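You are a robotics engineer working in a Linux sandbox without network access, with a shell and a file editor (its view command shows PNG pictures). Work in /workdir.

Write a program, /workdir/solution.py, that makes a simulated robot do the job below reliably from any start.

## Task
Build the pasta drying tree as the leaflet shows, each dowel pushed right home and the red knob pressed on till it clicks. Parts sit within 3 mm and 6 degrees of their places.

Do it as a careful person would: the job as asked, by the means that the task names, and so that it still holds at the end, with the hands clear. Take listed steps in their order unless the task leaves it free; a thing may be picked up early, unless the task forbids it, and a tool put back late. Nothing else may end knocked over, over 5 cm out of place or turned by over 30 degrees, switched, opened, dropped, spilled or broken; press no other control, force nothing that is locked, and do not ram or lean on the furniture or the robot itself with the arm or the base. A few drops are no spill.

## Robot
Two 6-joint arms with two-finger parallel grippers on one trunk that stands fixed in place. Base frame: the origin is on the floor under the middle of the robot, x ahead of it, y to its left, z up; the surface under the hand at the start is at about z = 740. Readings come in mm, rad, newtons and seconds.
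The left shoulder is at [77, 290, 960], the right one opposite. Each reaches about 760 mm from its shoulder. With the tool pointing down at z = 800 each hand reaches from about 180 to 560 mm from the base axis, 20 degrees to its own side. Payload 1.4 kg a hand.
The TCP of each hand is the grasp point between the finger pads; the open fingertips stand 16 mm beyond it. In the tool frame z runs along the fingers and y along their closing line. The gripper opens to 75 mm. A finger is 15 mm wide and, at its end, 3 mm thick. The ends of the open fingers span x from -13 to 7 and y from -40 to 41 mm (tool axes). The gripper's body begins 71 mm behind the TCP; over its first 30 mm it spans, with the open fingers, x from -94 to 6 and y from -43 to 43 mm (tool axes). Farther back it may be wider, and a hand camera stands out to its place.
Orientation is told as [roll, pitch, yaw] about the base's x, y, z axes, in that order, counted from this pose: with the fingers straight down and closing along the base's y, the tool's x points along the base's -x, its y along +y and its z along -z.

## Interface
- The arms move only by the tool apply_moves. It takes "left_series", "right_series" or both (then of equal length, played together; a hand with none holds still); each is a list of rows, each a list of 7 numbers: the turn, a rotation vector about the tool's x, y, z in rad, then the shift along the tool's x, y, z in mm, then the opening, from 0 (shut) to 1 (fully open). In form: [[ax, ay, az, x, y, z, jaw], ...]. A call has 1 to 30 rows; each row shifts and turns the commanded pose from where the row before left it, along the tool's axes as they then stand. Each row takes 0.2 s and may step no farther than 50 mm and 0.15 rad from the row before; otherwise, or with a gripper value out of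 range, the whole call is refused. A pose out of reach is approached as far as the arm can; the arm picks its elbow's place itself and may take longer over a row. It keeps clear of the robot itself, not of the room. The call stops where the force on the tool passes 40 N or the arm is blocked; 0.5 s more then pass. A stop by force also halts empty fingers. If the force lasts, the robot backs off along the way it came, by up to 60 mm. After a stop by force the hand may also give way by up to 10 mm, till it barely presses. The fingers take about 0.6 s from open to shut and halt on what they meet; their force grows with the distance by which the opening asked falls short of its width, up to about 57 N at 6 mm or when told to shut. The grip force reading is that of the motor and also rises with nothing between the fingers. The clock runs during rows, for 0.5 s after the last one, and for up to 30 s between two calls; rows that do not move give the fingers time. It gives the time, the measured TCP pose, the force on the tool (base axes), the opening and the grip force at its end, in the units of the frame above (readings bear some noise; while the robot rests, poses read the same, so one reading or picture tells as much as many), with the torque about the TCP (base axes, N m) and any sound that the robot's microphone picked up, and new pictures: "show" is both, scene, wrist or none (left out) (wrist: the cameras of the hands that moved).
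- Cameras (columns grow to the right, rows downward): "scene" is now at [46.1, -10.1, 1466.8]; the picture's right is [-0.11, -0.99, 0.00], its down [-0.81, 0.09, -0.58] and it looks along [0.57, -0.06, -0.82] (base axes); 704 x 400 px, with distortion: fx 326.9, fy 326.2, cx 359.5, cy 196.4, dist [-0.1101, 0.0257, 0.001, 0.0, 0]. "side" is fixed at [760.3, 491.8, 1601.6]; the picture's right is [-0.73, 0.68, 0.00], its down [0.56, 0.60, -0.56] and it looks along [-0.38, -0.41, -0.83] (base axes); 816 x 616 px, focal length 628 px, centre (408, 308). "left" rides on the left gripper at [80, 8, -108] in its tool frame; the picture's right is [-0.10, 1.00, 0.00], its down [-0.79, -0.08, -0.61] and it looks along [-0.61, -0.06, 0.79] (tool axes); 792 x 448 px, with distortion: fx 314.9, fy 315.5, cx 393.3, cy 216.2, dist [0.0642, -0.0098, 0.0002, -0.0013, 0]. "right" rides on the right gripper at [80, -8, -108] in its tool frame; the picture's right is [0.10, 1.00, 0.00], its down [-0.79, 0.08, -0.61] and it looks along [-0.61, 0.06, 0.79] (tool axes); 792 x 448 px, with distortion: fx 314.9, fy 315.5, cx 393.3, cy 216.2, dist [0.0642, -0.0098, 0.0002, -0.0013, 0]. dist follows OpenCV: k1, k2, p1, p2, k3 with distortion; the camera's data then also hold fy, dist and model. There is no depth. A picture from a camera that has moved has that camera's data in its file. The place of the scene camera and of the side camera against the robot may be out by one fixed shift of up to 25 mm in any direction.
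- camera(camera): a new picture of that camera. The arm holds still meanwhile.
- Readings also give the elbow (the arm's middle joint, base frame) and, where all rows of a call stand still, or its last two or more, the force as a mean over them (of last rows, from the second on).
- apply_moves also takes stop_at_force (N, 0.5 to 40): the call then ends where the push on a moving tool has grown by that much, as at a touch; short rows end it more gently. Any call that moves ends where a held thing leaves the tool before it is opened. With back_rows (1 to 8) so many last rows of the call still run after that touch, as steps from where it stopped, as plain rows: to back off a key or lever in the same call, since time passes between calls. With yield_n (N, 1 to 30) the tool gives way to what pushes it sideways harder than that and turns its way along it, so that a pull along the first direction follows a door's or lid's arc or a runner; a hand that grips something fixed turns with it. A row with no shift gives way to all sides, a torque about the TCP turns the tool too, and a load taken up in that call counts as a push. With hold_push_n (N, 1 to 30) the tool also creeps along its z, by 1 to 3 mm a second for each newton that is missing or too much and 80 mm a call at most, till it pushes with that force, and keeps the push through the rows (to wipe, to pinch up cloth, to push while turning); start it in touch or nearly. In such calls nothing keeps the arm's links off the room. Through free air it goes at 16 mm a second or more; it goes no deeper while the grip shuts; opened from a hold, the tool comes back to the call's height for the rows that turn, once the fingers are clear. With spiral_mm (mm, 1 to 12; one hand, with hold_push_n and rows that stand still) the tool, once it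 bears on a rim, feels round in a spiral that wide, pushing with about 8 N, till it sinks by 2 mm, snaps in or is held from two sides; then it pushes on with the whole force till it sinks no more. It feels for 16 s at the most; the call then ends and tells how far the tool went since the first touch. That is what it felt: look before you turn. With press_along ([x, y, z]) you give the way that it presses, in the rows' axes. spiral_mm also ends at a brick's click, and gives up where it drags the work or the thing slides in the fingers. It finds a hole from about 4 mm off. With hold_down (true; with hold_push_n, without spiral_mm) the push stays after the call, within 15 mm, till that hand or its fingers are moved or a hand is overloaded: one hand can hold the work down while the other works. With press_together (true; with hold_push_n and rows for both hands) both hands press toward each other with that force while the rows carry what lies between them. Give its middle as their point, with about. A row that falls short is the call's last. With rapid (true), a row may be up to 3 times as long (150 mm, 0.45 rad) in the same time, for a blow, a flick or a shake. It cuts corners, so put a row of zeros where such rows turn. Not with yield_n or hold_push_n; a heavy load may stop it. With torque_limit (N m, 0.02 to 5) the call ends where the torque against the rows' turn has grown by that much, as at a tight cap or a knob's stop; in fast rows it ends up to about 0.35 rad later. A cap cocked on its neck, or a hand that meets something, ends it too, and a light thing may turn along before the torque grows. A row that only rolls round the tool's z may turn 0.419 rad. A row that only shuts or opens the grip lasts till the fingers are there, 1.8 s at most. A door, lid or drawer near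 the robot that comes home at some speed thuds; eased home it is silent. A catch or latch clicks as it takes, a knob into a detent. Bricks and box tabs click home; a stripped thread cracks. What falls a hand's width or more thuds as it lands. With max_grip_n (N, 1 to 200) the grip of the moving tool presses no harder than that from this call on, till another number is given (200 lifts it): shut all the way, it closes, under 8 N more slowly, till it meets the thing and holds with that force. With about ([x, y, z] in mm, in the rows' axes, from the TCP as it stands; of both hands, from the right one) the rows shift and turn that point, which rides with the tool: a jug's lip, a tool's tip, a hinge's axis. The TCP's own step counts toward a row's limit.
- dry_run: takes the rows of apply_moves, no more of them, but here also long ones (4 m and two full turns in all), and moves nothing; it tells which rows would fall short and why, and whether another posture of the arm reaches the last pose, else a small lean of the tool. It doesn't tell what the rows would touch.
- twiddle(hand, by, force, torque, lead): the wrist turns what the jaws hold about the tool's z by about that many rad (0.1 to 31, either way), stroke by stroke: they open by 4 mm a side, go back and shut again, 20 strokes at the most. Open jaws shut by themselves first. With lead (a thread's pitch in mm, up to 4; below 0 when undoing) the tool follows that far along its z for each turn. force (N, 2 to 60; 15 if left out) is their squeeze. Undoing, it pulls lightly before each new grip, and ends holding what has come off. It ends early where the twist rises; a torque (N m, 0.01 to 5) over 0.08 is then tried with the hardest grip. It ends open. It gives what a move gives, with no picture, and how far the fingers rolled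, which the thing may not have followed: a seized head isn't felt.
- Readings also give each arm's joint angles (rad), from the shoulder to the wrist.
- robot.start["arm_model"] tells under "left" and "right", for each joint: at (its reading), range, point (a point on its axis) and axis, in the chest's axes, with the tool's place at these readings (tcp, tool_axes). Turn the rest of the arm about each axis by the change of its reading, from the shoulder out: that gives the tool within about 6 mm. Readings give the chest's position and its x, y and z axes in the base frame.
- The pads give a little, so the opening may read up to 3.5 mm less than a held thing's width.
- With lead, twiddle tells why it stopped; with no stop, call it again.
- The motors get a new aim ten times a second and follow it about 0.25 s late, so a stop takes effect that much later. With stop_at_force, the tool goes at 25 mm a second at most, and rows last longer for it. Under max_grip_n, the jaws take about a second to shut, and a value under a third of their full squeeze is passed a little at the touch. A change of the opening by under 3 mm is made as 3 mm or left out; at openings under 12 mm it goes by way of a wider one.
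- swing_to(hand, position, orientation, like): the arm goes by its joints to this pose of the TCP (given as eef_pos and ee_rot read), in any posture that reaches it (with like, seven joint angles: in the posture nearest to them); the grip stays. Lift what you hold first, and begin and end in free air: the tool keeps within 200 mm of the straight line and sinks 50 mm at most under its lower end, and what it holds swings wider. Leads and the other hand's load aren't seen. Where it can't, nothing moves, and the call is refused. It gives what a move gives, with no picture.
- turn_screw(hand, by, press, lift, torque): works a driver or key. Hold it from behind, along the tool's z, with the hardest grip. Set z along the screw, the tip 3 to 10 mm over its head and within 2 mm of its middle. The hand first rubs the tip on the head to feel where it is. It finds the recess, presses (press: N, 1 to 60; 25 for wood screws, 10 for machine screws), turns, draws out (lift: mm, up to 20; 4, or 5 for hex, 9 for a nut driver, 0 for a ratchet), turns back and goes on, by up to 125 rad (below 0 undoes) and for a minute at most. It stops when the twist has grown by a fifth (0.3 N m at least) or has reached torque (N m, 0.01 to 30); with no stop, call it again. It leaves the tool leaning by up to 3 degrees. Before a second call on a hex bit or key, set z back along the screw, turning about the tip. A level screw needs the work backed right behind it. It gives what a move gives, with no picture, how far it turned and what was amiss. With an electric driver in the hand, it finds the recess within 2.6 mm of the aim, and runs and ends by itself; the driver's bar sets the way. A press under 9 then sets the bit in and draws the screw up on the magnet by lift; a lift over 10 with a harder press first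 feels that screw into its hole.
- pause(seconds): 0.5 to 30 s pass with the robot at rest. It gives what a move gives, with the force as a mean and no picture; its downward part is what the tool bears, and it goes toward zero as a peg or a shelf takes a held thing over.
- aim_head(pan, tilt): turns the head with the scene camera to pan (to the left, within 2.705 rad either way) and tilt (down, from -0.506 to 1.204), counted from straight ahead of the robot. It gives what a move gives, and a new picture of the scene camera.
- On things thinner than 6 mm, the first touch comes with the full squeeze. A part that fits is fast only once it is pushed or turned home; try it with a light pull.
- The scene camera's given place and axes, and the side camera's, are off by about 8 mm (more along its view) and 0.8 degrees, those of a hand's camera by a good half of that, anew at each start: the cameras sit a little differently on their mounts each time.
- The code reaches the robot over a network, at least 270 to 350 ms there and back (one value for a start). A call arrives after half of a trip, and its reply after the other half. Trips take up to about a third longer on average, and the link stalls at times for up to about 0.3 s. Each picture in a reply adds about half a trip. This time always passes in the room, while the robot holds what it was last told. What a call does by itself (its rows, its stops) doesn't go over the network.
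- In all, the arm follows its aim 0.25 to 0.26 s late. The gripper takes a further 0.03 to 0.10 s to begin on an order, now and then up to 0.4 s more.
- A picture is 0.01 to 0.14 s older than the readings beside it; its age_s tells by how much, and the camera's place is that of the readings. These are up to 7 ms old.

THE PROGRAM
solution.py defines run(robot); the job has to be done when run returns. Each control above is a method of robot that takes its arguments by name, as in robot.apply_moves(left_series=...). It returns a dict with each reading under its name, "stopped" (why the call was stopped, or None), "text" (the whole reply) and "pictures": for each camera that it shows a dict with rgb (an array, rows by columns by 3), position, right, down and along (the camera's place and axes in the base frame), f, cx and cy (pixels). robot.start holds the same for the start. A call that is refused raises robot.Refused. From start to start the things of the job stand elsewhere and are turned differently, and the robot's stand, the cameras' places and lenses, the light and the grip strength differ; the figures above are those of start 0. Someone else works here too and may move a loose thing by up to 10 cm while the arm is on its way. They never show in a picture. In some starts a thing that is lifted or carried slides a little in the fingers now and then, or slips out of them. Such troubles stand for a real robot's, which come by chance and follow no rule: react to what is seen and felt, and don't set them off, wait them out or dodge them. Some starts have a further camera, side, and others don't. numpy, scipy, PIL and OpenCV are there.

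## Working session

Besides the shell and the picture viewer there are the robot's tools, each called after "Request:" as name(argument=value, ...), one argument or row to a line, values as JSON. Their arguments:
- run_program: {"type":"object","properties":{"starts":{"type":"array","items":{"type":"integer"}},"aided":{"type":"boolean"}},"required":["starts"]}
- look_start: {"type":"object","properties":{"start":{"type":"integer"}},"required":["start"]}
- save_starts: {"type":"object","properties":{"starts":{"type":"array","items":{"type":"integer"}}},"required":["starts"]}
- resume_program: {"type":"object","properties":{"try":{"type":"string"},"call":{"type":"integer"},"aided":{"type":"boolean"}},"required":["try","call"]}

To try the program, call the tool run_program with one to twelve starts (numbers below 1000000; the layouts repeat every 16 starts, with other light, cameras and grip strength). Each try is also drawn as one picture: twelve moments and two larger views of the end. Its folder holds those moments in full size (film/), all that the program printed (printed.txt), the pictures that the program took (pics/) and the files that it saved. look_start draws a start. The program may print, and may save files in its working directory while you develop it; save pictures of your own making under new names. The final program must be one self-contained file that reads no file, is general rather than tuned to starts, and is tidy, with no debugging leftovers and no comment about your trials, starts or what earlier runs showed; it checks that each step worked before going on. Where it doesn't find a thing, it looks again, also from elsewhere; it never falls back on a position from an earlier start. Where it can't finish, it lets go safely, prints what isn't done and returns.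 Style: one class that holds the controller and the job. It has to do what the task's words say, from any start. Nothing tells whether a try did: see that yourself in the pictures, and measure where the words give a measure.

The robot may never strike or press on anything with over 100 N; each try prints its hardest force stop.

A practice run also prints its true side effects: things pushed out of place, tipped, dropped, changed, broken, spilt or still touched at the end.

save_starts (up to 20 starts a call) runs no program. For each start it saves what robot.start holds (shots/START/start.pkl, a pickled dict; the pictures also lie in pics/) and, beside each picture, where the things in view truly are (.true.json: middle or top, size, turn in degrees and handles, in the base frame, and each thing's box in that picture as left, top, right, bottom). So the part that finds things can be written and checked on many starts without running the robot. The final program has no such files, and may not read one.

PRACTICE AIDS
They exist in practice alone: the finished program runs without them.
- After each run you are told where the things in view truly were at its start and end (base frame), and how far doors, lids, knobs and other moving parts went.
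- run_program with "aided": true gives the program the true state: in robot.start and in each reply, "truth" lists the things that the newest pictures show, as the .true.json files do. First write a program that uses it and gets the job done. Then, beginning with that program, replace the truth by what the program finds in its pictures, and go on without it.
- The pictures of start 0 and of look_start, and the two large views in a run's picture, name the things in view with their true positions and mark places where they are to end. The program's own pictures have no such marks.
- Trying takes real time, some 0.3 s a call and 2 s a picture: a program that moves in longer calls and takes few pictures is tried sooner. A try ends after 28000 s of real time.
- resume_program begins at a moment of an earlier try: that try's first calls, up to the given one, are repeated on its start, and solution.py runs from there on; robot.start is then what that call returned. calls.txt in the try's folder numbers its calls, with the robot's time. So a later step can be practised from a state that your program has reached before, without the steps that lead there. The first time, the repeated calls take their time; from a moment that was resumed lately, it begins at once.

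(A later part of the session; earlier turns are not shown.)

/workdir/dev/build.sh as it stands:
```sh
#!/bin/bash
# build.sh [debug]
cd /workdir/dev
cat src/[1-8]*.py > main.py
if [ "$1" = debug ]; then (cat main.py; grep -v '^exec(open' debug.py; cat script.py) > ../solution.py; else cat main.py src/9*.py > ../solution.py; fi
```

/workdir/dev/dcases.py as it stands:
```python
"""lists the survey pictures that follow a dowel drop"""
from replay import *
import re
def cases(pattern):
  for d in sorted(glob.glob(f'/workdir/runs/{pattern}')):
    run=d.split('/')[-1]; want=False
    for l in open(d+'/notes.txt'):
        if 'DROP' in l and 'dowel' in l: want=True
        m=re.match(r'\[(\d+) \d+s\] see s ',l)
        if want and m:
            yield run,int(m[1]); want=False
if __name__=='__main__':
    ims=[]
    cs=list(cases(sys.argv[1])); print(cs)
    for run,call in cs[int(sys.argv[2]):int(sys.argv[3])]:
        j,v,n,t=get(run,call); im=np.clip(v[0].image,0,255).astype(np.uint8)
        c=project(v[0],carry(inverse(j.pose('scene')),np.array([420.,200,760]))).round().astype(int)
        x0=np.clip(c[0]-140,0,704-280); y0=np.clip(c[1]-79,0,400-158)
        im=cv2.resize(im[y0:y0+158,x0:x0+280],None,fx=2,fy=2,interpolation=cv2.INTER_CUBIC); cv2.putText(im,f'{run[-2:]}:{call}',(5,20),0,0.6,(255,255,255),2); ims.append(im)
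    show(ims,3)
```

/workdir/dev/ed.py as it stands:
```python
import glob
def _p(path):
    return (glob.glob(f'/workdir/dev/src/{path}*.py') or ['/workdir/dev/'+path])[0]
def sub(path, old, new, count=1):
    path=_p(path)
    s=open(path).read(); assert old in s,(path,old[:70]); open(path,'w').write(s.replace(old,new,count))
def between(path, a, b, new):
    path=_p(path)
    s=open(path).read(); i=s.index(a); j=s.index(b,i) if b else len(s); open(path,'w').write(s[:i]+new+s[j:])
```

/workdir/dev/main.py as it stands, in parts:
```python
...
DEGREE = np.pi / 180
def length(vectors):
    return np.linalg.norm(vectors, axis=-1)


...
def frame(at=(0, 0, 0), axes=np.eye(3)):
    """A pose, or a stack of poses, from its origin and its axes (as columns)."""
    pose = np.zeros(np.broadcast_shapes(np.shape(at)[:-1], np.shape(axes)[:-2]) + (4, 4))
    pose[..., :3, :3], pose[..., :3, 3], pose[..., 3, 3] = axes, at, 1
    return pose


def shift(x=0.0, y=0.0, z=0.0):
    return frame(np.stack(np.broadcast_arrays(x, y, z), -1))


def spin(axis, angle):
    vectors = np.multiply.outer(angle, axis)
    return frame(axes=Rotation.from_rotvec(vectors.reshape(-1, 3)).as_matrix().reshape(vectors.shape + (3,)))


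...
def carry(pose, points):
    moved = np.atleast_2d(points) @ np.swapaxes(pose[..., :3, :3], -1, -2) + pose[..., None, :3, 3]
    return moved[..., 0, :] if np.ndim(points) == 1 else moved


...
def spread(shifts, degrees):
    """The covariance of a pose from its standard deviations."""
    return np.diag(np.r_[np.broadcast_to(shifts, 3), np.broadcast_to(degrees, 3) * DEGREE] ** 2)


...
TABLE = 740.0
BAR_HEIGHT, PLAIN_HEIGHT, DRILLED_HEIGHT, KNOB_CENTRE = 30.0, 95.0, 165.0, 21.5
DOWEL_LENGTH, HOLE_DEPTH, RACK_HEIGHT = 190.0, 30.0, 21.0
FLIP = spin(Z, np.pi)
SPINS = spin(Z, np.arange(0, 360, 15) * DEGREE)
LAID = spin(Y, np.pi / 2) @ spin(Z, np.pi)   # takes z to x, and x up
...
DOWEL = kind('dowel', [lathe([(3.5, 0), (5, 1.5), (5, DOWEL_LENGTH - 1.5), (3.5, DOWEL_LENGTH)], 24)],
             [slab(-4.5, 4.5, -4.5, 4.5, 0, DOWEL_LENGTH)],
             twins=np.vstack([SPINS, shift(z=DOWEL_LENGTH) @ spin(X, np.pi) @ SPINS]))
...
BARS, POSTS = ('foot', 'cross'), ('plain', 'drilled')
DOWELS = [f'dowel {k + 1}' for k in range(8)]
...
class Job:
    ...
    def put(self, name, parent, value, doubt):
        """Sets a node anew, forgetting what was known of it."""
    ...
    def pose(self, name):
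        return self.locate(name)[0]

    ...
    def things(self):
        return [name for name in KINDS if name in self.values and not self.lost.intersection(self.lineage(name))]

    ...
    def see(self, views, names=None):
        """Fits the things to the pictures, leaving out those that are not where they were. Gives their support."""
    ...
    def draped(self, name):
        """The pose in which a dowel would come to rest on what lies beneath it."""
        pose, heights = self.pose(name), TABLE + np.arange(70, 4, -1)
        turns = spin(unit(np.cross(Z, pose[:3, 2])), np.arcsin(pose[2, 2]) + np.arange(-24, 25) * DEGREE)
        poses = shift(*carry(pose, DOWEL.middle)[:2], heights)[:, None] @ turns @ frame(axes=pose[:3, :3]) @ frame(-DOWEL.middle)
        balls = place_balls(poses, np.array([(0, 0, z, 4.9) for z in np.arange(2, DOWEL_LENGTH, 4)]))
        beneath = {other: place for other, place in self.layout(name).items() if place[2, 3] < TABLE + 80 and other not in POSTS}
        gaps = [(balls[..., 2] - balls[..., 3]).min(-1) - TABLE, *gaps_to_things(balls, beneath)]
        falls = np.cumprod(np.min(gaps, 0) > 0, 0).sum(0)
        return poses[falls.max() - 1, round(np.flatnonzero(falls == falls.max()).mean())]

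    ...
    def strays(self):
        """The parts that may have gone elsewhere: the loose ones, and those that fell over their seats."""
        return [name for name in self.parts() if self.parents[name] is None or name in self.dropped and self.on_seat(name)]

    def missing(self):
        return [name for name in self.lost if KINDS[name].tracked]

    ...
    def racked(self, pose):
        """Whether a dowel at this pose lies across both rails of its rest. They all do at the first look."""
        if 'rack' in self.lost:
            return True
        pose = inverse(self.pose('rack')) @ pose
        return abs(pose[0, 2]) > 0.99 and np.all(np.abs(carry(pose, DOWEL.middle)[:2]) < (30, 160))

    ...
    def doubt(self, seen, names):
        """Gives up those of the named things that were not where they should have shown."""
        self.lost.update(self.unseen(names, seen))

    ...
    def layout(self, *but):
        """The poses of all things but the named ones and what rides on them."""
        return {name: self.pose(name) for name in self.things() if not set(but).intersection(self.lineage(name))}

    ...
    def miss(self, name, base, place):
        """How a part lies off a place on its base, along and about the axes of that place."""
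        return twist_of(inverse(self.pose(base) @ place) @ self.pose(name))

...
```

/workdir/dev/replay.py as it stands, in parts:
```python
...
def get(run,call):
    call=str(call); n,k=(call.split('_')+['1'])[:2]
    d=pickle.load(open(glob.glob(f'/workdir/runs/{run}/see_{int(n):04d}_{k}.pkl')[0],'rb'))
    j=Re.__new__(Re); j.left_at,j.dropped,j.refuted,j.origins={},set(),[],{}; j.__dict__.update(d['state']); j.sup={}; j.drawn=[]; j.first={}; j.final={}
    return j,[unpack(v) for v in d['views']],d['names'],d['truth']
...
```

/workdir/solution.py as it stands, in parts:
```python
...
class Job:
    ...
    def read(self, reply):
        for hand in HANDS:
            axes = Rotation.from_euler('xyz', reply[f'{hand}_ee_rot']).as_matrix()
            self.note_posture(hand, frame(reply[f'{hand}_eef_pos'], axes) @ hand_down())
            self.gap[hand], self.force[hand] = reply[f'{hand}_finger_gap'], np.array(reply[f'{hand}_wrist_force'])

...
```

Request:
run_program(
  starts=[32,33,35,37,38,39,40,41,42,43,44,46],
  aided=true,
)

```text
start 32: the program ran to its end; ended at 1248 s after 617 calls; force stops 0; side effects: none; picture: runs/045_start32/film.png
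truly, at the start (base frame, mm): pegged foot bar middle [366.0, -9.0, 768.0], turned 108.0 degrees; cross bar middle [535.0, -22.0, 755.0], turned -167.0 degrees; plain post middle [387.0, -403.0, 800.0], turned 62.0 degrees; drilled post middle [453.0, -247.0, 828.0], turned -32.0 degrees; dowel middle [279.0, 247.0, 761.0], turned -74.0 degrees; dowel middle [317.0, 259.0, 761.0], turned -74.0 degrees; dowel middle [356.0, 270.0, 761.0], turned -74.0 degrees; dowel middle [394.0, 281.0, 761.0], turned -74.0 degrees; dowel middle [433.0, 292.0, 761.0], turned -74.0 degrees; dowel middle [471.0, 304.0, 761.0], turned -74.0 degrees; dowel middle [509.0, 315.0, 761.0], turned -74.0 degrees; dowel middle [548.0, 326.0, 761.0], turned -74.0 degrees; top knob middle [312.0, -445.0, 758.0], turned -168.0 degrees; dowel rest middle [413.0, 287.0, 751.0], turned -74.0 degrees
truly, at the end (base frame, mm): pegged foot bar middle [399.0, -50.0, 768.0], turned -118.0 degrees; cross bar middle [399.0, -50.0, 755.0], turned 62.0 degrees; plain post middle [399.0, -50.0, 830.0], turned -120.0 degrees; drilled post middle [399.0, -49.0, 953.0], turned 60.0 degrees; dowel middle [472.0, -91.0, 907.0], turned 150.0 degrees; dowel middle [480.0, -26.0, 922.0], turned -164.0 degrees; dowel middle [442.0, 23.0, 940.0], turned -121.0 degrees; dowel middle [376.0, 32.0, 952.0], turned -74.0 degrees; dowel middle [433.0, 293.0, 761.0], turned -74.0 degrees; dowel middle [471.0, 304.0, 761.0], turned -74.0 degrees; dowel middle [510.0, 315.0, 761.0], turned -74.0 degrees; dowel middle [548.0, 326.0, 761.0], turned -74.0 degrees; top knob middle [312.0, -445.0, 758.0], turned -168.0 degrees; dowel rest middle [414.0, 287.0, 751.0], turned -74.0 degrees
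Trouble with the cross bar: the cross bar has slid too far in the fingers
Trouble with dowel 2: test drop
Trouble with dowel 3: the dowel has slipped out
Trouble with dowel 4: the dowel has slipped out

start 33: the program ran to its end; ended at 1071 s after 554 calls; force stops 0; side effects: none; picture: runs/045_start33/film.png
truly, at the start (base frame, mm): pegged foot bar middle [466.0, 67.0, 768.0], turned -33.0 degrees; cross bar middle [467.0, -266.0, 755.0], turned -76.0 degrees; plain post middle [271.0, -322.0, 800.0], turned 74.0 degrees; drilled post middle [354.0, -466.0, 828.0], turned 68.0 degrees; dowel middle [291.0, 371.0, 761.0], turned -91.0 degrees; dowel middle [331.0, 371.0, 761.0], turned -91.0 degrees; dowel middle [371.0, 370.0, 761.0], turned -91.0 degrees; dowel middle [411.0, 370.0, 761.0], turned -91.0 degrees; dowel middle [451.0, 369.0, 761.0], turned -91.0 degrees; dowel middle [491.0, 369.0, 761.0], turned -91.0 degrees; dowel middle [531.0, 368.0, 761.0], turned -91.0 degrees; dowel middle [571.0, 368.0, 761.0], turned -91.0 degrees; top knob middle [452.0, -373.0, 758.0], turned 156.0 degrees; dowel rest middle [431.0, 370.0, 751.0], turned -91.0 degrees; leaflet middle [746.0, 248.0, 873.0], turned -90.0 degrees
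truly, at the end (base frame, mm): pegged foot bar middle [388.0, -47.0, 768.0], turned -119.0 degrees; cross bar middle [388.0, -47.0, 755.0], turned -118.0 degrees; plain post middle [388.0, -46.0, 830.0], turned 60.0 degrees; drilled post middle [388.0, -46.0, 953.0], turned 59.0 degrees; dowel middle [460.0, -90.0, 907.0], turned -31.0 degrees; dowel middle [471.0, -28.0, 922.0], turned -167.0 degrees; dowel middle [433.0, 25.0, 937.0], turned 58.0 degrees; dowel middle [369.0, 36.0, 952.0], turned 104.0 degrees; dowel middle [452.0, 370.0, 761.0], turned -90.0 degrees; dowel middle [492.0, 369.0, 761.0], turned -90.0 degrees; dowel middle [533.0, 369.0, 761.0], turned -90.0 degrees; dowel middle [572.0, 368.0, 761.0], turned -90.0 degrees; top knob middle [452.0, -373.0, 758.0], turned 156.0 degrees; dowel rest middle [433.0, 370.0, 751.0], turned -91.0 degrees
Trouble with dowel 2: test drop
Trouble with dowel 3: the dowel has slipped out
Trouble with dowel 4: the dowel has slipped out

start 35: the program ran to its end; ended at 1099 s after 591 calls; force stops 0; side effects: none; picture: runs/045_start35/film.png
truly, at the start (base frame, mm): pegged foot bar middle [566.0, -100.0, 768.0], turned 171.0 degrees; cross bar middle [499.0, -200.0, 755.0], turned -93.0 degrees; plain post middle [534.0, -441.0, 800.0], turned 28.0 degrees; drilled post middle [440.0, -300.0, 828.0], turned -176.0 degrees; dowel middle [398.0, 262.0, 761.0], turned -118.0 degrees; dowel middle [434.0, 243.0, 761.0], turned -118.0 degrees; dowel middle [469.0, 224.0, 761.0], turned -118.0 degrees; dowel middle [504.0, 206.0, 761.0], turned -118.0 degrees; dowel middle [540.0, 187.0, 761.0], turned -118.0 degrees; dowel middle [575.0, 168.0, 761.0], turned -118.0 degrees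; dowel middle [610.0, 149.0, 761.0], turned -118.0 degrees; dowel middle [645.0, 130.0, 761.0], turned -118.0 degrees; top knob middle [343.0, -54.0, 758.0], turned -114.0 degrees; dowel rest middle [522.0, 196.0, 751.0], turned -118.0 degrees
truly, at the end (base frame, mm): pegged foot bar middle [454.0, -55.0, 768.0], turned 62.0 degrees; cross bar middle [454.0, -55.0, 755.0], turned -117.0 degrees; plain post middle [454.0, -55.0, 830.0], turned -119.0 degrees; drilled post middle [454.0, -55.0, 953.0], turned 59.0 degrees; dowel middle [526.0, -97.0, 907.0], turned -30.0 degrees; dowel middle [535.0, -32.0, 922.0], turned 16.0 degrees; dowel middle [496.0, 18.0, 938.0], turned 59.0 degrees; dowel middle [432.0, 26.0, 953.0], turned 105.0 degrees; dowel middle [539.0, 187.0, 761.0], turned -118.0 degrees; dowel middle [575.0, 168.0, 761.0], turned -118.0 degrees; dowel middle [610.0, 149.0, 761.0], turned -118.0 degrees; dowel middle [645.0, 130.0, 761.0], turned -118.0 degrees; top knob middle [423.0, -437.0, 758.0], turned -161.0 degrees
Trouble with dowel 2: test drop
Trouble with dowel 3: the dowel has slipped out
Trouble with dowel 4: the dowel has slipped out

start 37: the program ran to its end; ended at 1270 s after 705 calls; force stops 0; side effects: none; picture: runs/045_start37/film.png
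truly, at the start (base frame, mm): pegged foot bar middle [428.0, -106.0, 768.0], turned -83.0 degrees; cross bar middle [473.0, -514.0, 755.0], turned -83.0 degrees; plain post middle [284.0, -148.0, 800.0], turned 38.0 degrees; drilled post middle [519.0, -66.0, 828.0], turned -115.0 degrees; dowel middle [252.0, 282.0, 761.0], turned -90.0 degrees; dowel middle [292.0, 282.0, 761.0], turned -90.0 degrees; dowel middle [332.0, 282.0, 761.0], turned -90.0 degrees; dowel middle [372.0, 283.0, 761.0], turned -90.0 degrees; dowel middle [412.0, 283.0, 761.0], turned -90.0 degrees; dowel middle [452.0, 283.0, 761.0], turned -90.0 degrees; dowel middle [492.0, 284.0, 761.0], turned -90.0 degrees; dowel middle [532.0, 284.0, 761.0], turned -90.0 degrees; top knob middle [230.0, -371.0, 758.0], turned -88.0 degrees; dowel rest middle [392.0, 283.0, 751.0], turned -90.0 degrees
truly, at the end (base frame, mm): pegged foot bar middle [397.0, -45.0, 768.0], turned 63.0 degrees; cross bar middle [397.0, -45.0, 755.0], turned 64.0 degrees; plain post middle [397.0, -45.0, 830.0], turned -118.0 degrees; drilled post middle [397.0, -45.0, 953.0], turned 60.0 degrees; dowel middle [469.0, -87.0, 908.0], turned 149.0 degrees; dowel middle [478.0, -23.0, 923.0], turned -165.0 degrees; dowel middle [439.0, 28.0, 939.0], turned -120.0 degrees; dowel middle [376.0, 37.0, 952.0], turned -76.0 degrees; dowel middle [412.0, 283.0, 761.0], turned -89.0 degrees; dowel middle [452.0, 283.0, 761.0], turned -89.0 degrees; dowel middle [492.0, 284.0, 761.0], turned -89.0 degrees; dowel middle [532.0, 284.0, 761.0], turned -89.0 degrees; top knob middle [230.0, -371.0, 758.0], turned -88.0 degrees; dowel rest middle [392.0, 283.0, 751.0], turned -89.0 degrees
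Trouble with the foot bar: stopped in row 6 (right hand): the held thing left the tool; the commanded pose is now the measured one
Trouble with the cross bar: stopped in row 8 (right hand): the held thing left the tool; the commanded pose is now the measured one
Trouble with dowel 2: test drop
Trouble with dowel 3: the dowel has slipped out
Trouble with dowel 4: the dowel has slipped out

start 38: the program ran to its end; ended at 1170 s after 609 calls; force stops 0; side effects: none; picture: runs/045_start38/film.png
truly, at the start (base frame, mm): pegged foot bar middle [488.0, -121.0, 768.0], turned 106.0 degrees; cross bar middle [440.0, -501.0, 755.0], turned -94.0 degrees; plain post middle [641.0, -268.0, 800.0], turned 68.0 degrees; drilled post middle [457.0, -355.0, 828.0], turned -178.0 degrees; dowel middle [386.0, 144.0, 761.0], turned -75.0 degrees; dowel middle [424.0, 154.0, 761.0], turned -75.0 degrees; dowel middle [463.0, 164.0, 761.0], turned -75.0 degrees; dowel middle [502.0, 174.0, 761.0], turned -75.0 degrees; dowel middle [540.0, 185.0, 761.0], turned -75.0 degrees; dowel middle [579.0, 195.0, 761.0], turned -75.0 degrees; dowel middle [618.0, 205.0, 761.0], turned -75.0 degrees; dowel middle [657.0, 215.0, 761.0], turned -75.0 degrees; top knob middle [374.0, -306.0, 758.0], turned -54.0 degrees; dowel rest middle [521.0, 180.0, 751.0], turned -75.0 degrees
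truly, at the end (base frame, mm): pegged foot bar middle [447.0, -95.0, 768.0], turned -120.0 degrees; cross bar middle [447.0, -95.0, 755.0], turned 61.0 degrees; plain post middle [447.0, -95.0, 830.0], turned -121.0 degrees; drilled post middle [447.0, -95.0, 953.0], turned 59.0 degrees; dowel middle [520.0, -136.0, 907.0], turned 151.0 degrees; dowel middle [528.0, -72.0, 922.0], turned -165.0 degrees; dowel middle [490.0, -23.0, 938.0], turned -121.0 degrees; dowel middle [425.0, -13.0, 952.0], turned -75.0 degrees; dowel middle [542.0, 185.0, 761.0], turned -76.0 degrees; dowel middle [581.0, 195.0, 761.0], turned -75.0 degrees; dowel middle [620.0, 205.0, 761.0], turned -75.0 degrees; dowel middle [659.0, 215.0, 761.0], turned -75.0 degrees; top knob middle [537.0, -415.0, 758.0], turned -100.0 degrees
Trouble with the cross bar: the cross bar is not where it was
Trouble with dowel 2: test drop
Trouble with dowel 3: the dowel has slipped out
Trouble with dowel 4: the dowel has slipped out

start 39: the program ran to its end; ended at 1162 s after 620 calls; force stops 0; side effects: none; picture: runs/045_start39/film.png
truly, at the start (base frame, mm): pegged foot bar middle [445.0, 172.0, 768.0], turned -161.0 degrees; cross bar middle [511.0, -222.0, 755.0], turned -117.0 degrees; plain post middle [289.0, 24.0, 800.0], turned -126.0 degrees; drilled post middle [235.0, -247.0, 828.0], turned -137.0 degrees; dowel middle [233.0, 371.0, 761.0], turned -94.0 degrees; dowel middle [272.0, 368.0, 761.0], turned -94.0 degrees; dowel middle [312.0, 366.0, 761.0], turned -94.0 degrees; dowel middle [352.0, 363.0, 761.0], turned -94.0 degrees; dowel middle [392.0, 360.0, 761.0], turned -94.0 degrees; dowel middle [432.0, 358.0, 761.0], turned -94.0 degrees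; dowel middle [472.0, 355.0, 761.0], turned -94.0 degrees; dowel middle [512.0, 353.0, 761.0], turned -94.0 degrees; top knob middle [360.0, -371.0, 758.0], turned 38.0 degrees; dowel rest middle [372.0, 362.0, 751.0], turned -94.0 degrees
truly, at the end (base frame, mm): pegged foot bar middle [389.0, -50.0, 768.0], turned 62.0 degrees; cross bar middle [389.0, -50.0, 755.0], turned -118.0 degrees; plain post middle [389.0, -50.0, 830.0], turned 60.0 degrees; drilled post middle [389.0, -50.0, 953.0], turned 59.0 degrees; dowel middle [461.0, -94.0, 908.0], turned -32.0 degrees; dowel middle [471.0, -29.0, 922.0], turned 14.0 degrees; dowel middle [433.0, 22.0, 938.0], turned 58.0 degrees; dowel middle [369.0, 32.0, 953.0], turned 104.0 degrees; dowel middle [393.0, 360.0, 761.0], turned -94.0 degrees; dowel middle [432.0, 358.0, 761.0], turned -94.0 degrees; dowel middle [472.0, 355.0, 761.0], turned -94.0 degrees; dowel middle [512.0, 353.0, 761.0], turned -94.0 degrees; top knob middle [360.0, -371.0, 758.0], turned 38.0 degrees; dowel rest middle [373.0, 362.0, 751.0], turned -94.0 degrees
Trouble with dowel 2: test drop
Trouble with dowel 3: the dowel has slipped out
Trouble with dowel 3: the dowel is not where it was
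Trouble with dowel 4: the dowel has slipped out

start 40: the program ran to its end; ended at 1240 s after 636 calls; force stops 0; side effects: none; picture: runs/045_start40/film.png
truly, at the start (base frame, mm): pegged foot bar middle [345.0, 106.0, 768.0], turned -87.0 degrees; cross bar middle [452.0, -124.0, 755.0], turned -95.0 degrees; plain post middle [239.0, 40.0, 800.0], turned 87.0 degrees; drilled post middle [442.0, -274.0, 828.0], turned -148.0 degrees; dowel middle [254.0, 418.0, 761.0], turned -90.0 degrees; dowel middle [294.0, 418.0, 761.0], turned -90.0 degrees; dowel middle [334.0, 418.0, 761.0], turned -90.0 degrees; dowel middle [374.0, 418.0, 761.0], turned -90.0 degrees; dowel middle [414.0, 419.0, 761.0], turned -90.0 degrees; dowel middle [454.0, 419.0, 761.0], turned -90.0 degrees; dowel middle [494.0, 419.0, 761.0], turned -90.0 degrees; dowel middle [534.0, 420.0, 761.0], turned -90.0 degrees; top knob middle [222.0, -304.0, 758.0], turned -100.0 degrees; dowel rest middle [394.0, 419.0, 751.0], turned -90.0 degrees
truly, at the end (base frame, mm): pegged foot bar middle [400.0, -30.0, 768.0], turned 63.0 degrees; cross bar middle [400.0, -30.0, 755.0], turned -116.0 degrees; plain post middle [400.0, -30.0, 830.0], turned -118.0 degrees; drilled post middle [400.0, -30.0, 953.0], turned 61.0 degrees; dowel middle [474.0, -69.0, 907.0], turned -28.0 degrees; dowel middle [481.0, -7.0, 922.0], turned -165.0 degrees; dowel middle [440.0, 44.0, 938.0], turned 61.0 degrees; dowel middle [379.0, 52.0, 952.0], turned 104.0 degrees; dowel middle [414.0, 419.0, 761.0], turned -89.0 degrees; dowel middle [455.0, 419.0, 761.0], turned -90.0 degrees; dowel middle [495.0, 419.0, 761.0], turned -90.0 degrees; dowel middle [535.0, 420.0,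 761.0], turned -90.0 degrees; top knob middle [222.0, -304.0, 758.0], turned -100.0 degrees; dowel rest middle [395.0, 418.0, 751.0], turned -89.0 degrees
Trouble with the cross bar: the foot bar is not where it was
Trouble with dowel 2: test drop
Trouble with dowel 3: the dowel has slipped out
Trouble with dowel 4: the dowel has slipped out

start 41: the program ran to its end; ended at 1487 s after 732 calls; force stops 0; side effects: none; picture: runs/045_start41/film.png
truly, at the start (base frame, mm): pegged foot bar middle [490.0, 253.0, 768.0], turned 176.0 degrees; cross bar middle [713.0, 8.0, 755.0], turned -1.0 degrees; plain post middle [473.0, -77.0, 800.0], turned 16.0 degrees; drilled post middle [556.0, 20.0, 828.0], turned 64.0 degrees; dowel middle [376.0, 413.0, 761.0], turned -93.0 degrees; dowel middle [416.0, 411.0, 761.0], turned -93.0 degrees; dowel middle [456.0, 409.0, 761.0], turned -93.0 degrees; dowel middle [496.0, 407.0, 761.0], turned -93.0 degrees; dowel middle [536.0, 405.0, 761.0], turned -93.0 degrees; dowel middle [576.0, 404.0, 761.0], turned -93.0 degrees; dowel middle [616.0, 402.0, 761.0], turned -93.0 degrees; dowel middle [656.0, 400.0, 761.0], turned -93.0 degrees; top knob middle [353.0, 1.0, 758.0], turned -107.0 degrees; dowel rest middle [516.0, 406.0, 751.0], turned -93.0 degrees
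truly, at the end (base frame, mm): pegged foot bar middle [421.0, -54.0, 768.0], turned 61.0 degrees; cross bar middle [421.0, -54.0, 755.0], turned -118.0 degrees; plain post middle [421.0, -54.0, 830.0], turned 60.0 degrees; drilled post middle [421.0, -54.0, 953.0], turned 59.0 degrees; dowel middle [492.0, -98.0, 907.0], turned -32.0 degrees; dowel middle [502.0, -32.0, 922.0], turned 16.0 degrees; dowel middle [465.0, 17.0, 938.0], turned 58.0 degrees; dowel middle [401.0, 27.0, 954.0], turned 104.0 degrees; dowel middle [540.0, 406.0, 761.0], turned -93.0 degrees; dowel middle [580.0, 404.0, 761.0], turned -93.0 degrees; dowel middle [620.0, 402.0, 761.0], turned -93.0 degrees; dowel middle [661.0, 401.0, 761.0], turned -93.0 degrees; top knob middle [543.0, -338.0, 758.0], turned -152.0 degrees; dowel rest middle [520.0, 406.0, 751.0], turned -92.0 degrees; ribbed roller middle [337.0, -835.0, 766.0], turned -90.0 degrees
Trouble with dowel 2: test drop
Trouble with dowel 2: the fingers missed the dowel
Trouble with dowel 2: the fingers missed the dowel
Trouble with dowel 3: the dowel has slipped out
Trouble with dowel 4: the dowel has slipped out

start 42: the program ran to its end; ended at 1156 s after 615 calls; force stops 0; side effects: none; picture: runs/045_start42/film.png
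truly, at the start (base frame, mm): pegged foot bar middle [610.0, 108.0, 768.0], turned -162.0 degrees; cross bar middle [456.0, -114.0, 755.0], turned -153.0 degrees; plain post middle [400.0, 165.0, 800.0], turned -64.0 degrees; drilled post middle [269.0, -208.0, 828.0], turned -80.0 degrees; dowel middle [325.0, 392.0, 761.0], turned -103.0 degrees; dowel middle [364.0, 382.0, 761.0], turned -103.0 degrees; dowel middle [403.0, 373.0, 761.0], turned -103.0 degrees; dowel middle [442.0, 364.0, 761.0], turned -103.0 degrees; dowel middle [481.0, 355.0, 761.0], turned -103.0 degrees; dowel middle [520.0, 345.0, 761.0], turned -103.0 degrees; dowel middle [559.0, 336.0, 761.0], turned -103.0 degrees; dowel middle [597.0, 327.0, 761.0], turned -103.0 degrees; top knob middle [364.0, -323.0, 758.0], turned -161.0 degrees; dowel rest middle [461.0, 359.0, 751.0], turned -103.0 degrees
truly, at the end (base frame, mm): pegged foot bar middle [402.0, -48.0, 768.0], turned 60.0 degrees; cross bar middle [402.0, -48.0, 755.0], turned 60.0 degrees; plain post middle [402.0, -48.0, 830.0], turned 59.0 degrees; drilled post middle [402.0, -48.0, 953.0], turned 57.0 degrees; dowel middle [474.0, -91.0, 907.0], turned -31.0 degrees; dowel middle [447.0, 23.0, 938.0], turned 57.0 degrees; dowel middle [484.0, -30.0, 922.0], turned 12.0 degrees; dowel middle [384.0, 34.0, 953.0], turned 103.0 degrees; dowel middle [481.0, 355.0, 761.0], turned -103.0 degrees; dowel middle [520.0, 345.0, 761.0], turned -103.0 degrees; dowel middle [559.0, 336.0, 761.0], turned -103.0 degrees; dowel middle [598.0, 327.0, 761.0], turned -103.0 degrees; top knob middle [364.0, -323.0, 758.0], turned -161.0 degrees; dowel rest middle [462.0, 359.0, 751.0], turned -103.0 degrees; ribbed roller middle [287.0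, -785.0, 766.0], turned -90.0 degrees; smooth roller middle [352.0, -785.0, 766.0], turned -90.0 degrees
Trouble with the foot bar: stopped in row 10 (right hand): the held thing left the tool; the commanded pose is now the measured one
Trouble with dowel 2: test drop
Trouble with dowel 3: the dowel has slipped out
Trouble with dowel 4: the dowel has slipped out

start 43: the program ran to its end; ended at 1290 s after 663 calls; force stops 0; side effects: none; picture: runs/045_start43/film.png
truly, at the start (base frame, mm): pegged foot bar middle [585.0, -194.0, 768.0], turned -6.0 degrees; cross bar middle [304.0, -257.0, 755.0], turned -171.0 degrees; plain post middle [407.0, -93.0, 800.0], turned 93.0 degrees; drilled post middle [565.0, -70.0, 828.0], turned -4.0 degrees; dowel middle [335.0, 422.0, 761.0], turned -110.0 degrees; dowel middle [372.0, 409.0, 761.0], turned -110.0 degrees; dowel middle [410.0, 395.0, 761.0], turned -110.0 degrees; dowel middle [447.0, 381.0, 761.0], turned -110.0 degrees; dowel middle [485.0, 368.0, 761.0], turned -110.0 degrees; dowel middle [523.0, 354.0, 761.0], turned -110.0 degrees; dowel middle [560.0, 340.0, 761.0], turned -110.0 degrees; dowel middle [598.0, 327.0, 761.0], turned -110.0 degrees; top knob middle [431.0, -295.0, 758.0], turned 6.0 degrees; dowel rest middle [466.0, 374.0, 751.0], turned -110.0 degrees
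truly, at the end (base frame, mm): pegged foot bar middle [405.0, -47.0, 768.0], turned 61.0 degrees; cross bar middle [405.0, -47.0, 755.0], turned -118.0 degrees; plain post middle [405.0, -47.0, 830.0], turned -120.0 degrees; drilled post middle [405.0, -47.0, 953.0], turned 59.0 degrees; dowel middle [478.0, -88.0, 907.0], turned -30.0 degrees; dowel middle [486.0, -24.0, 922.0], turned 16.0 degrees; dowel middle [446.0, 27.0, 937.0], turned 61.0 degrees; dowel middle [384.0, 35.0, 953.0], turned 104.0 degrees; dowel middle [488.0, 367.0, 761.0], turned -110.0 degrees; dowel middle [526.0, 353.0, 761.0], turned -110.0 degrees; dowel middle [562.0, 340.0, 761.0], turned -109.0 degrees; dowel middle [601.0, 326.0, 761.0], turned -110.0 degrees; top knob middle [365.0, -465.0, 758.0], turned 5.0 degrees; dowel rest middle [468.0, 374.0, 751.0], turned -110.0 degrees
Trouble with dowel 2: test drop
Trouble with dowel 3: the dowel has slipped out
Trouble with dowel 4: the dowel has slipped out

start 44: the program ran to its end; ended at 1219 s after 629 calls; force stops 0; side effects: none; picture: runs/045_start44/film.png
truly, at the start (base frame, mm): pegged foot bar middle [382.0, 135.0, 768.0], turned 135.0 degrees; cross bar middle [582.0, -138.0, 755.0], turned 176.0 degrees; plain post middle [240.0, -167.0, 800.0], turned -77.0 degrees; drilled post middle [303.0, -93.0, 828.0], turned -100.0 degrees; dowel middle [278.0, 427.0, 761.0], turned -104.0 degrees; dowel middle [317.0, 417.0, 761.0], turned -104.0 degrees; dowel middle [356.0, 407.0, 761.0], turned -104.0 degrees; dowel middle [395.0, 398.0, 761.0], turned -104.0 degrees; dowel middle [433.0, 388.0, 761.0], turned -104.0 degrees; dowel middle [472.0, 378.0, 761.0], turned -104.0 degrees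; dowel middle [511.0, 368.0, 761.0], turned -104.0 degrees; dowel middle [550.0, 358.0, 761.0], turned -104.0 degrees; top knob middle [411.0, -214.0, 758.0], turned -150.0 degrees; dowel rest middle [414.0, 393.0, 751.0], turned -104.0 degrees; leaflet middle [715.0, 295.0, 873.0], turned -93.0 degrees
truly, at the end (base frame, mm): pegged foot bar middle [391.0, -55.0, 768.0], turned -119.0 degrees; cross bar middle [391.0, -55.0, 755.0], turned -119.0 degrees; plain post middle [391.0, -55.0, 830.0], turned 59.0 degrees; drilled post middle [391.0, -55.0, 953.0], turned 58.0 degrees; dowel middle [464.0, -97.0, 907.0], turned -30.0 degrees; dowel middle [472.0, -33.0, 922.0], turned 15.0 degrees; dowel middle [435.0, 17.0, 937.0], turned 59.0 degrees; dowel middle [372.0, 27.0, 953.0], turned 103.0 degrees; dowel middle [433.0, 388.0, 761.0], turned -104.0 degrees; dowel middle [472.0, 378.0, 761.0], turned -104.0 degrees; dowel middle [511.0, 368.0, 761.0], turned -104.0 degrees; dowel middle [550.0, 358.0, 761.0], turned -104.0 degrees; top knob middle [495.0, -350.0, 758.0], turned -106.0 degrees; dowel rest middle [414.0, 393.0, 751.0], turned -104.0 degrees
Trouble with dowel 2: test drop
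Trouble with dowel 3: the dowel has slipped out
Trouble with dowel 4: the dowel has slipped out

start 46: the program ran to its end; ended at 1328 s after 715 calls; force stops 0; side effects: none; picture: runs/045_start46/film.png
truly, at the start (base frame, mm): pegged foot bar middle [416.0, -83.0, 768.0], turned -149.0 degrees; cross bar middle [695.0, -25.0, 755.0], turned 39.0 degrees; plain post middle [376.0, -235.0, 800.0], turned 158.0 degrees; drilled post middle [581.0, -225.0, 828.0], turned -35.0 degrees; dowel middle [363.0, 466.0, 761.0], turned -101.0 degrees; dowel middle [403.0, 458.0, 761.0], turned -101.0 degrees; dowel middle [442.0, 451.0, 761.0], turned -101.0 degrees; dowel middle [481.0, 443.0, 761.0], turned -101.0 degrees; dowel middle [520.0, 435.0, 761.0], turned -101.0 degrees; dowel middle [560.0, 427.0, 761.0], turned -101.0 degrees; dowel middle [599.0, 420.0, 761.0], turned -101.0 degrees; dowel middle [638.0, 412.0, 761.0], turned -101.0 degrees; top knob middle [441.0, -403.0, 758.0], turned -134.0 degrees; dowel rest middle [501.0, 439.0, 751.0], turned -101.0 degrees
truly, at the end (base frame, mm): pegged foot bar middle [442.0, -57.0, 768.0], turned -120.0 degrees; cross bar middle [442.0, -57.0, 755.0], turned 60.0 degrees; plain post middle [442.0, -57.0, 830.0], turned -121.0 degrees; drilled post middle [442.0, -57.0, 953.0], turned 58.0 degrees; dowel middle [513.0, -101.0, 907.0], turned -32.0 degrees; dowel middle [524.0, -38.0, 923.0], turned 13.0 degrees; dowel middle [487.0, 14.0, 938.0], turned 58.0 degrees; dowel middle [422.0, 25.0, 952.0], turned 104.0 degrees; dowel middle [522.0, 435.0, 761.0], turned -101.0 degrees; dowel middle [561.0, 427.0, 761.0], turned -101.0 degrees; dowel middle [599.0, 420.0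, 761.0], turned -101.0 degrees; dowel middle [638.0, 412.0, 761.0], turned -101.0 degrees; top knob middle [441.0, -403.0, 758.0], turned -134.0 degrees; dowel rest middle [502.0, 439.0, 751.0], turned -101.0 degrees; ribbed roller middle [337.0, -835.0, 766.0], turned -90.0 degrees
Trouble with dowel 2: test drop
Trouble with dowel 2: the fingers missed the dowel
Trouble with dowel 3: the dowel has slipped out
Trouble with dowel 4: the dowel has slipped out
```

```bash
cd /workdir/dev; cp -r src src_v7; cd /workdir/runs; grep -h INSPECTED 045_*/notes.txt | cut -c1-140 | head -50; for s in 41 46; do echo "== $s"; awk '/DROP/{f=1} f' 045_start$s/notes.txt | grep -E "FAIL|LYING|GRIP|INSPECTED|gap|miss (left|right)" | cut -c1-250 | head -22; done
```

```text
[267 536s] INSPECTED dowel 5 [ 5.  1. -0.] ends [761. 761.] [756.0, 766.0] True
[321 629s] INSPECTED dowel 7 [ 5. -2. -0.] ends [761. 761.] [756.0, 766.0] True
[345 684s] INSPECTED dowel 7 [-0.  2.  4.] ends [751. 776.] [742.0, 778.0] False
[427 850s] INSPECTED dowel 8 [ 4. -3.  0.] ends [761. 761.] [756.0, 766.0] True
[451 907s] INSPECTED dowel 8 [ 3. 47. -7.] ends [766. 770.] [768.0, 781.0] False
[542 1095s] INSPECTED dowel 6 [ 4. -3.  0.] ends [761. 761.] [756.0, 766.0] True
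[565 1148s] INSPECTED dowel 6 [ 4. -4.  1.] ends [761. 762.] [754.0, 767.0] True
[201 372s] INSPECTED dowel 8 [ 8. -0.  0.] ends [761. 761.] [756.0, 766.0] True
[259 473s] INSPECTED dowel 7 [ 8. -2.  0.] ends [761. 761.] [756.0, 766.0] True
[282 521s] INSPECTED dowel 7 [ 7. -1.  0.] ends [746. 774.] [738.0, 781.0] False
[369 689s] INSPECTED dowel 6 [ 7. -2. -0.] ends [761. 761.] [756.0, 766.0] True
[395 753s] INSPECTED dowel 6 [ 6. -2.  0.] ends [745. 745.] [739.0, 751.0] False
[480 923s] INSPECTED dowel 5 [ 7. -2. -0.] ends [761. 761.] [756.0, 766.0] True
[502 969s] INSPECTED dowel 5 [ 7. -1.  0.] ends [762. 764.] [754.0, 772.0] True
[210 362s] INSPECTED dowel 2 [ 10. -12.   0.] ends [761. 761.] [756.0, 766.0] True
[264 461s] INSPECTED dowel 3 [  6. -12.   0.] ends [761. 761.] [756.0, 766.0] True
[287 513s] INSPECTED dowel 3 [  4. -10.   4.] ends [772. 772.] [757.0, 779.0] False
[371 674s] INSPECTED dowel 8 [  4. -12.   0.] ends [761. 761.] [756.0, 766.0] True
[399 740s] INSPECTED dowel 8 [ -0. -10.   2.] ends [749. 799.] [738.0, 805.0] False
[501 929s] INSPECTED dowel 7 [  4. -12.   0.] ends [761. 761.] [756.0, 766.0] True
[521 976s] INSPECTED dowel 7 [  3. -11.   2.] ends [761. 764.] [754.0, 767.0] True
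[276 487s] INSPECTED dowel 8 [ 8. -6. -0.] ends [761. 761.] [756.0, 766.0] True
[358 618s] INSPECTED dowel 7 [ 8. -6. -0.] ends [761. 761.] [756.0, 766.0] True
[380 669s] INSPECTED dowel 7 [ 3. -7.  2.] ends [746. 766.] [739.0, 768.0] False
[475 842s] INSPECTED dowel 5 [ 8. -6. -0.] ends [761. 761.] [756.0, 766.0] True
[501 900s] INSPECTED dowel 5 [ 4. -4.  0.] ends [745. 745.] [738.0, 752.0] False
[613 1098s] INSPECTED dowel 4 [ 8. -8.  0.] ends [761. 761.] [756.0, 766.0] True
[637 1151s] INSPECTED dowel 4 [ 7. -7.  0.] ends [761. 761.] [754.0, 768.0] True
[218 399s] INSPECTED dowel 8 [-12.   7.   0.] ends [761. 761.] [756.0, 766.0] True
[272 497s] INSPECTED dowel 7 [-12.   8.   0.] ends [761. 761.] [756.0, 766.0] True
[294 550s] INSPECTED dowel 7 [-12.   7.   0.] ends [745. 745.] [739.0, 752.0] False
[396 740s] INSPECTED dowel 5 [-12.   8.   0.] ends [761. 761.] [756.0, 766.0] True
[422 800s] INSPECTED dowel 5 [-13.   9.   2.] ends [749. 792.] [738.0, 800.0] False
[530 1008s] INSPECTED dowel 6 [-12.   8.   0.] ends [761. 761.] [756.0, 766.0] True
[553 1061s] INSPECTED dowel 6 [-15.   7.   3.] ends [762. 766.] [756.0, 766.0] True
[206 380s] INSPECTED dowel 5 [12. -5.  0.] ends [761. 761.] [756.0, 766.0] True
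[270 493s] INSPECTED dowel 3 [13. -6.  0.] ends [761. 761.] [756.0, 766.0] True
[294 543s] INSPECTED dowel 3 [11. -6.  2.] ends [771. 775.] [764.0, 777.0] False
[396 721s] INSPECTED dowel 4 [11. -5. -0.] ends [761. 761.] [756.0, 766.0] True
[422 786s] INSPECTED dowel 4 [ 22.  -7. -25.] ends [745. 745.] [738.0, 801.0] False
[452 860s] INSPECTED dowel 4 [11. -5.  0.] ends [761. 761.] [754.0, 767.0] True
[526 990s] INSPECTED dowel 8 [11. -6. -0.] ends [761. 761.] [756.0, 766.0] True
[549 1039s] INSPECTED dowel 8 [11. -5.  1.] ends [760. 763.] [756.0, 766.0] True
[242 469s] INSPECTED dowel 8 [11. -6.  0.] ends [761. 761.] [756.0, 766.0] True
[296 565s] INSPECTED dowel 6 [10. -7. -0.] ends [761. 761.] [756.0, 766.0] True
[318 613s] INSPECTED dowel 6 [ 6. -8.  1.] ends [760. 764.] [756.0, 766.0] False
[412 787s] INSPECTED dowel 7 [ 9. -9. -0.] ends [761. 761.] [756.0, 766.0] True
[447 880s] INSPECTED dowel 7 [  6. -32.  -0.] ends [745. 745.] [738.0, 752.0] False
[554 1079s] INSPECTED dowel 5 [ 10. -10.  -0.] ends [761. 761.] [756.0, 766.0] True
[578 1130s] INSPECTED dowel 5 [ 8. -9.  1.] ends [761. 764.] [754.0, 768.0] True
== 41
[377 754s] FAIL dowel 2 RuntimeError('test drop') travel:2258 < bring:1858 < bring:2262 < mount:1866 < add_dowel:1947
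[386 774s] LYING [('dowel', [460.0, 24.0, 908.0], 60.0, 15)] [] []
[388 781s] INSPECTED dowel 7 [ 2. -4. 10.] ends [755. 789.] [738.0, 785.0] False
[390 788s] GRIP dowel 7 left p0@55 cost 1.9
[397 805s] miss left hand [ 0.3  0.7 -0.2] [ 0.  0. -0.]
[398 807s] FAIL dowel 2 RuntimeError('the fingers missed the dowel') take_hold:1580 < take_hold:2193 < pick_up:1609 < put_aside:1697 < clear_site:1971 < add_dowel:1942
[403 817s] LYING [('dowel', [460.0, 24.0, 908.0], 60.0, 15)] [] []
[405 821s] INSPECTED dowel 7 [ 1. -5. 10.] ends [756. 789.] [738.0, 785.0] False
[407 828s] GRIP dowel 7 left p15@56 cost 1.9
[416 847s] miss left hand [-1.3 -0.6 -0.1] [ 0.  -0.1  0.1]
[417 849s] FAIL dowel 2 RuntimeError('the fingers missed the dowel') take_hold:1580 < take_hold:2193 < pick_up:1609 < put_aside:1697 < clear_site:1971 < add_dowel:1942
[422 859s] LYING [('dowel', [460.0, 24.0, 908.0], 60.0, 15), ('dowel', [425.0, 330.0, 763.0], -129.0, 12)] [('dowel 7', array([436., 321., 762.]), array([0.66, 0.73, 0.17]))] []
[424 866s] INSPECTED dowel 7 [ 6. -8.  1.] ends [748. 781.] [739.0, 786.0] False
[426 873s] GRIP dowel 7 left p0@135 cost 2.5
[434 891s] miss left hand [0.  0.6 0.1] [-0.2 -0.1 -0. ]
[435 892s] gap 8.5
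[446 911s] GRIP drilled right p68 [-0.  5. 70.] cost 0.5
[453 928s] miss right hand [ 0.2 -0.4  0.9] [-0.2 -0.1 -0.1]
[454 930s] gap 39.8
[455 930s] GRIP dowel 7 left p45@139 cost 4.4
[463 944s] miss left hand [ 0.8 -0.3 -0.2] [-0.1  0.1 -0.1]
[464 945s] gap 8.8
== 46
[330 596s] FAIL dowel 2 RuntimeError('test drop') travel:2258 < bring:1858 < bring:2262 < mount:1866 < add_dowel:1947
[339 616s] LYING [('dowel', [489.0, 12.0, 907.0], 58.0, 16), ('dowel', [479.0, 355.0, 763.0], -136.0, 50)] [('dowel 7', array([473., 366., 758.]), array([0.71, 0.69, 0.16]))] []
[341 623s] INSPECTED dowel 7 [-14.  10.   8.] ends [760. 782.] [738.0, 789.0] False
[343 630s] GRIP dowel 7 left p0@135 cost 1.8
[350 646s] miss left hand [ 0.3 -0.1 -0.9] [ 0.1  0.1 -0.1]
[351 647s] FAIL dowel 2 RuntimeError('the fingers missed the dowel') take_hold:1580 < take_hold:2193 < pick_up:1609 < put_aside:1697 < clear_site:1971 < add_dowel:1942
[356 657s] LYING [('dowel', [489.0, 12.0, 907.0], 58.0, 16)] [] []
[358 661s] INSPECTED dowel 7 [-16.   9.   8.] ends [759. 782.] [740.0, 785.0] False
[360 668s] GRIP dowel 7 left p0@55 cost 2.2
[368 685s] miss left hand [0.6 0.3 0.1] [ 0.   0.1 -0.1]
[369 686s] gap 8.5
[381 704s] GRIP drilled right p68 [-0.  5. 70.] cost 0.5
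[389 722s] miss right hand [ 0.1 -0.2  0.4] [-0.1 -0.3 -0.1]
[390 723s] gap 39.8
[391 723s] GRIP dowel 7 left p50@129 cost 4.0
[396 733s] miss left hand [0.9 0.3 0.1] [ 0.3  0.1 -0. ]
[397 735s] gap 8.8
[443 799s] GRIP dowel 7 left p50@139 cost 2.9
[451 811s] miss left hand [ 0.7  0.4 -0. ] [-0.1 -0.  -0.1]
[452 813s] gap 8.8
[483 858s] GRIP drilled right p68 [-3.  3. 85.] cost 0.6
[493 879s] miss right hand [-2.6 -0.2  1.1] [ 0.2 -0.2 -0.1]
```

```bash
cd /workdir/dev; ./build.sh; wc /workdir/solution.py; python3 -m pyflakes /workdir/solution.py 2>&1 | head; awk 'length>140' /workdir/solution.py | wc -l; awk '{print length}' /workdir/solution.py | sort -n | tail -3; grep -nE "print\(|open\(|pickle|truth|import " /workdir/solution.py; python3 - <<'EOF'
import ast,re
s=open('/workdir/solution.py').read(); t=ast.parse(s)
names=[n.name for n in ast.walk(t) if isinstance(n,ast.FunctionDef)]+[x.id for n in t.body if isinstance(n,ast.Assign) for tg in n.targets for x in ast.walk(tg) if isinstance(x,ast.Name)]
print([n for n in names if len(re.findall(r'\b'+n+r'\b',s))<2])
EOF
```

```text
  2075  13604 115130 /workdir/solution.py
python3.13: No module named pyflakes
3
141
143
143
7:import re
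8:from functools import partial
9:from types import SimpleNamespace as Box
11:import cv2
12:import numpy as np
13:from scipy.spatial import ConvexHull
14:from scipy.spatial.transform import Rotation
2055:                print(f'Trouble with {label}: {trouble}')
2069:                print('Not done: ' + ', '.join(label for label, _ in steps[number:]) + '.')
['__init__']
```

```bash
cd /workdir/dev; cat > dtest6.py <<'EOF'
"""height error of the geometric resting pose, at the true place of each fallen dowel"""
from dcases import *
errs=[]
for run,call in [*cases('044_*'),*cases('045_*')]:
    j,v,n,t=get(run,call); j.doubt(j.see(v),j.strays()); miss=[m for m in j.missing() if m in DOWELS]
    if len(miss)!=1 or 'rack' in j.lost: continue
    known=[carry(j.pose(k),DOWEL.middle) for k in j.things() if k in DOWELS]
    D=[e for e in t if e['name']=='dowel' and e['centre'][2]<820]
    off=np.median([min((k-e['centre'] for e in D),key=length) for k in known if k[2]<800],0)*(1,1,0)
    e=max(D,key=lambda e:min(length((k-off-e['centre'])[:2]) for k in known))
    P=frame(e['centre']+off)@spin(Z,e['yaw']*DEGREE)@LAID@frame(-DOWEL.middle)
    if j.racked(P): continue
    j.put(miss[0],None,P,spread(1,1)); j.lost.discard(miss[0]); Q=j.draped(miss[0])
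    errs.append(carry(Q,DOWEL.middle)[2]-e['centre'][2])
print(np.round(errs), 'rms', np.sqrt(np.mean(np.square(errs))).round(1))
EOF
python3 dtest6.py; python3 - <<'EOF'
from ed import *
sub('55','''        beneath = {other: place for other, place in self.layout(name).items() if place[2, 3] < TABLE + 80 and other not in POSTS}
''','''        beneath = {other: shift(z=-NOTCHES * (other == 'rack')) @ place for other, place in self.layout(name).items()
                   if place[2, 3] < TABLE + 80 and other not in POSTS}
''')
sub('30','''DOWEL_LENGTH, HOLE_DEPTH, RACK_HEIGHT = 190.0, 30.0, 21.0
''','''DOWEL_LENGTH, HOLE_DEPTH, RACK_HEIGHT = 190.0, 30.0, 21.0
NOTCHES = 5.0   # how far a dowel that lies askew may sink into the rails of its rest
''')
EOF
./build.sh; python3 dtest6.py; awk 'length>136 {print FILENAME":"FNR": "$0}' src/*.py
```

```text
[ 2.  0.  1.  3.  8. 15.  9. 18.  1.  1.  0.  0. 11.  9.  0.  9.  0.  3.  2.  6.  0. 21.  0.  0.  0.  9.  0.  6.  1.  0.  9.  1.  8.  0.  0.  8. -1.] rms 7.0
[ 1.  0.  1.  0.  4. 15.  4. 18.  1.  1.  0.  0.  6.  4.  0.  4.  0.  0.  2.  3.  0. 17.  0.  0.  0.  4.  0.  2.  1.  0.  4.  1.  3.  0.  0.  8. -1.] rms 5.4
src/60_motion.py:190:         yaws, pitches, ranges = mesh(np.arange(-75, 76, 15) * DEGREE, np.arange(0, 76, 12.5) * DEGREE, distance * np.array([1, 1.2, 1.5, 1.9]))
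src/75_carry.py:19:             taking = self.ease(hand, (pose @ twins)[:, None] @ grips.poses, grips.opening, {**self.layout(), name: pose}, LIFT * Z, [name])
src/75_carry.py:27:                 plans.append(Box(hand=hand, grip=grips.poses[best], width=grips.widths[best], weak=grips.weak[best], opening=grips.opening,
src/80_join.py:121:                 self.watch(OTHER[hand], carry(self.pose(base) @ self.seats[name], join.depth * Z), 190, 0.7, [name, base], join.depth + 45)
src/80_join.py:149:                 plan = self.plan('drilled', goal[None], away=np.zeros(3), hands=[HOLDER], grips=steadying_grips([hole] if faces else range(8)))
src/80_join.py:179:         costs[reached] = (6 * np.abs(leads[PUSHER]).max(-1) + np.clip(-5 - np.min(gaps, 0), 0, None) / 6 + np.clip(25 - gaps[0], 0, None) / 6
```

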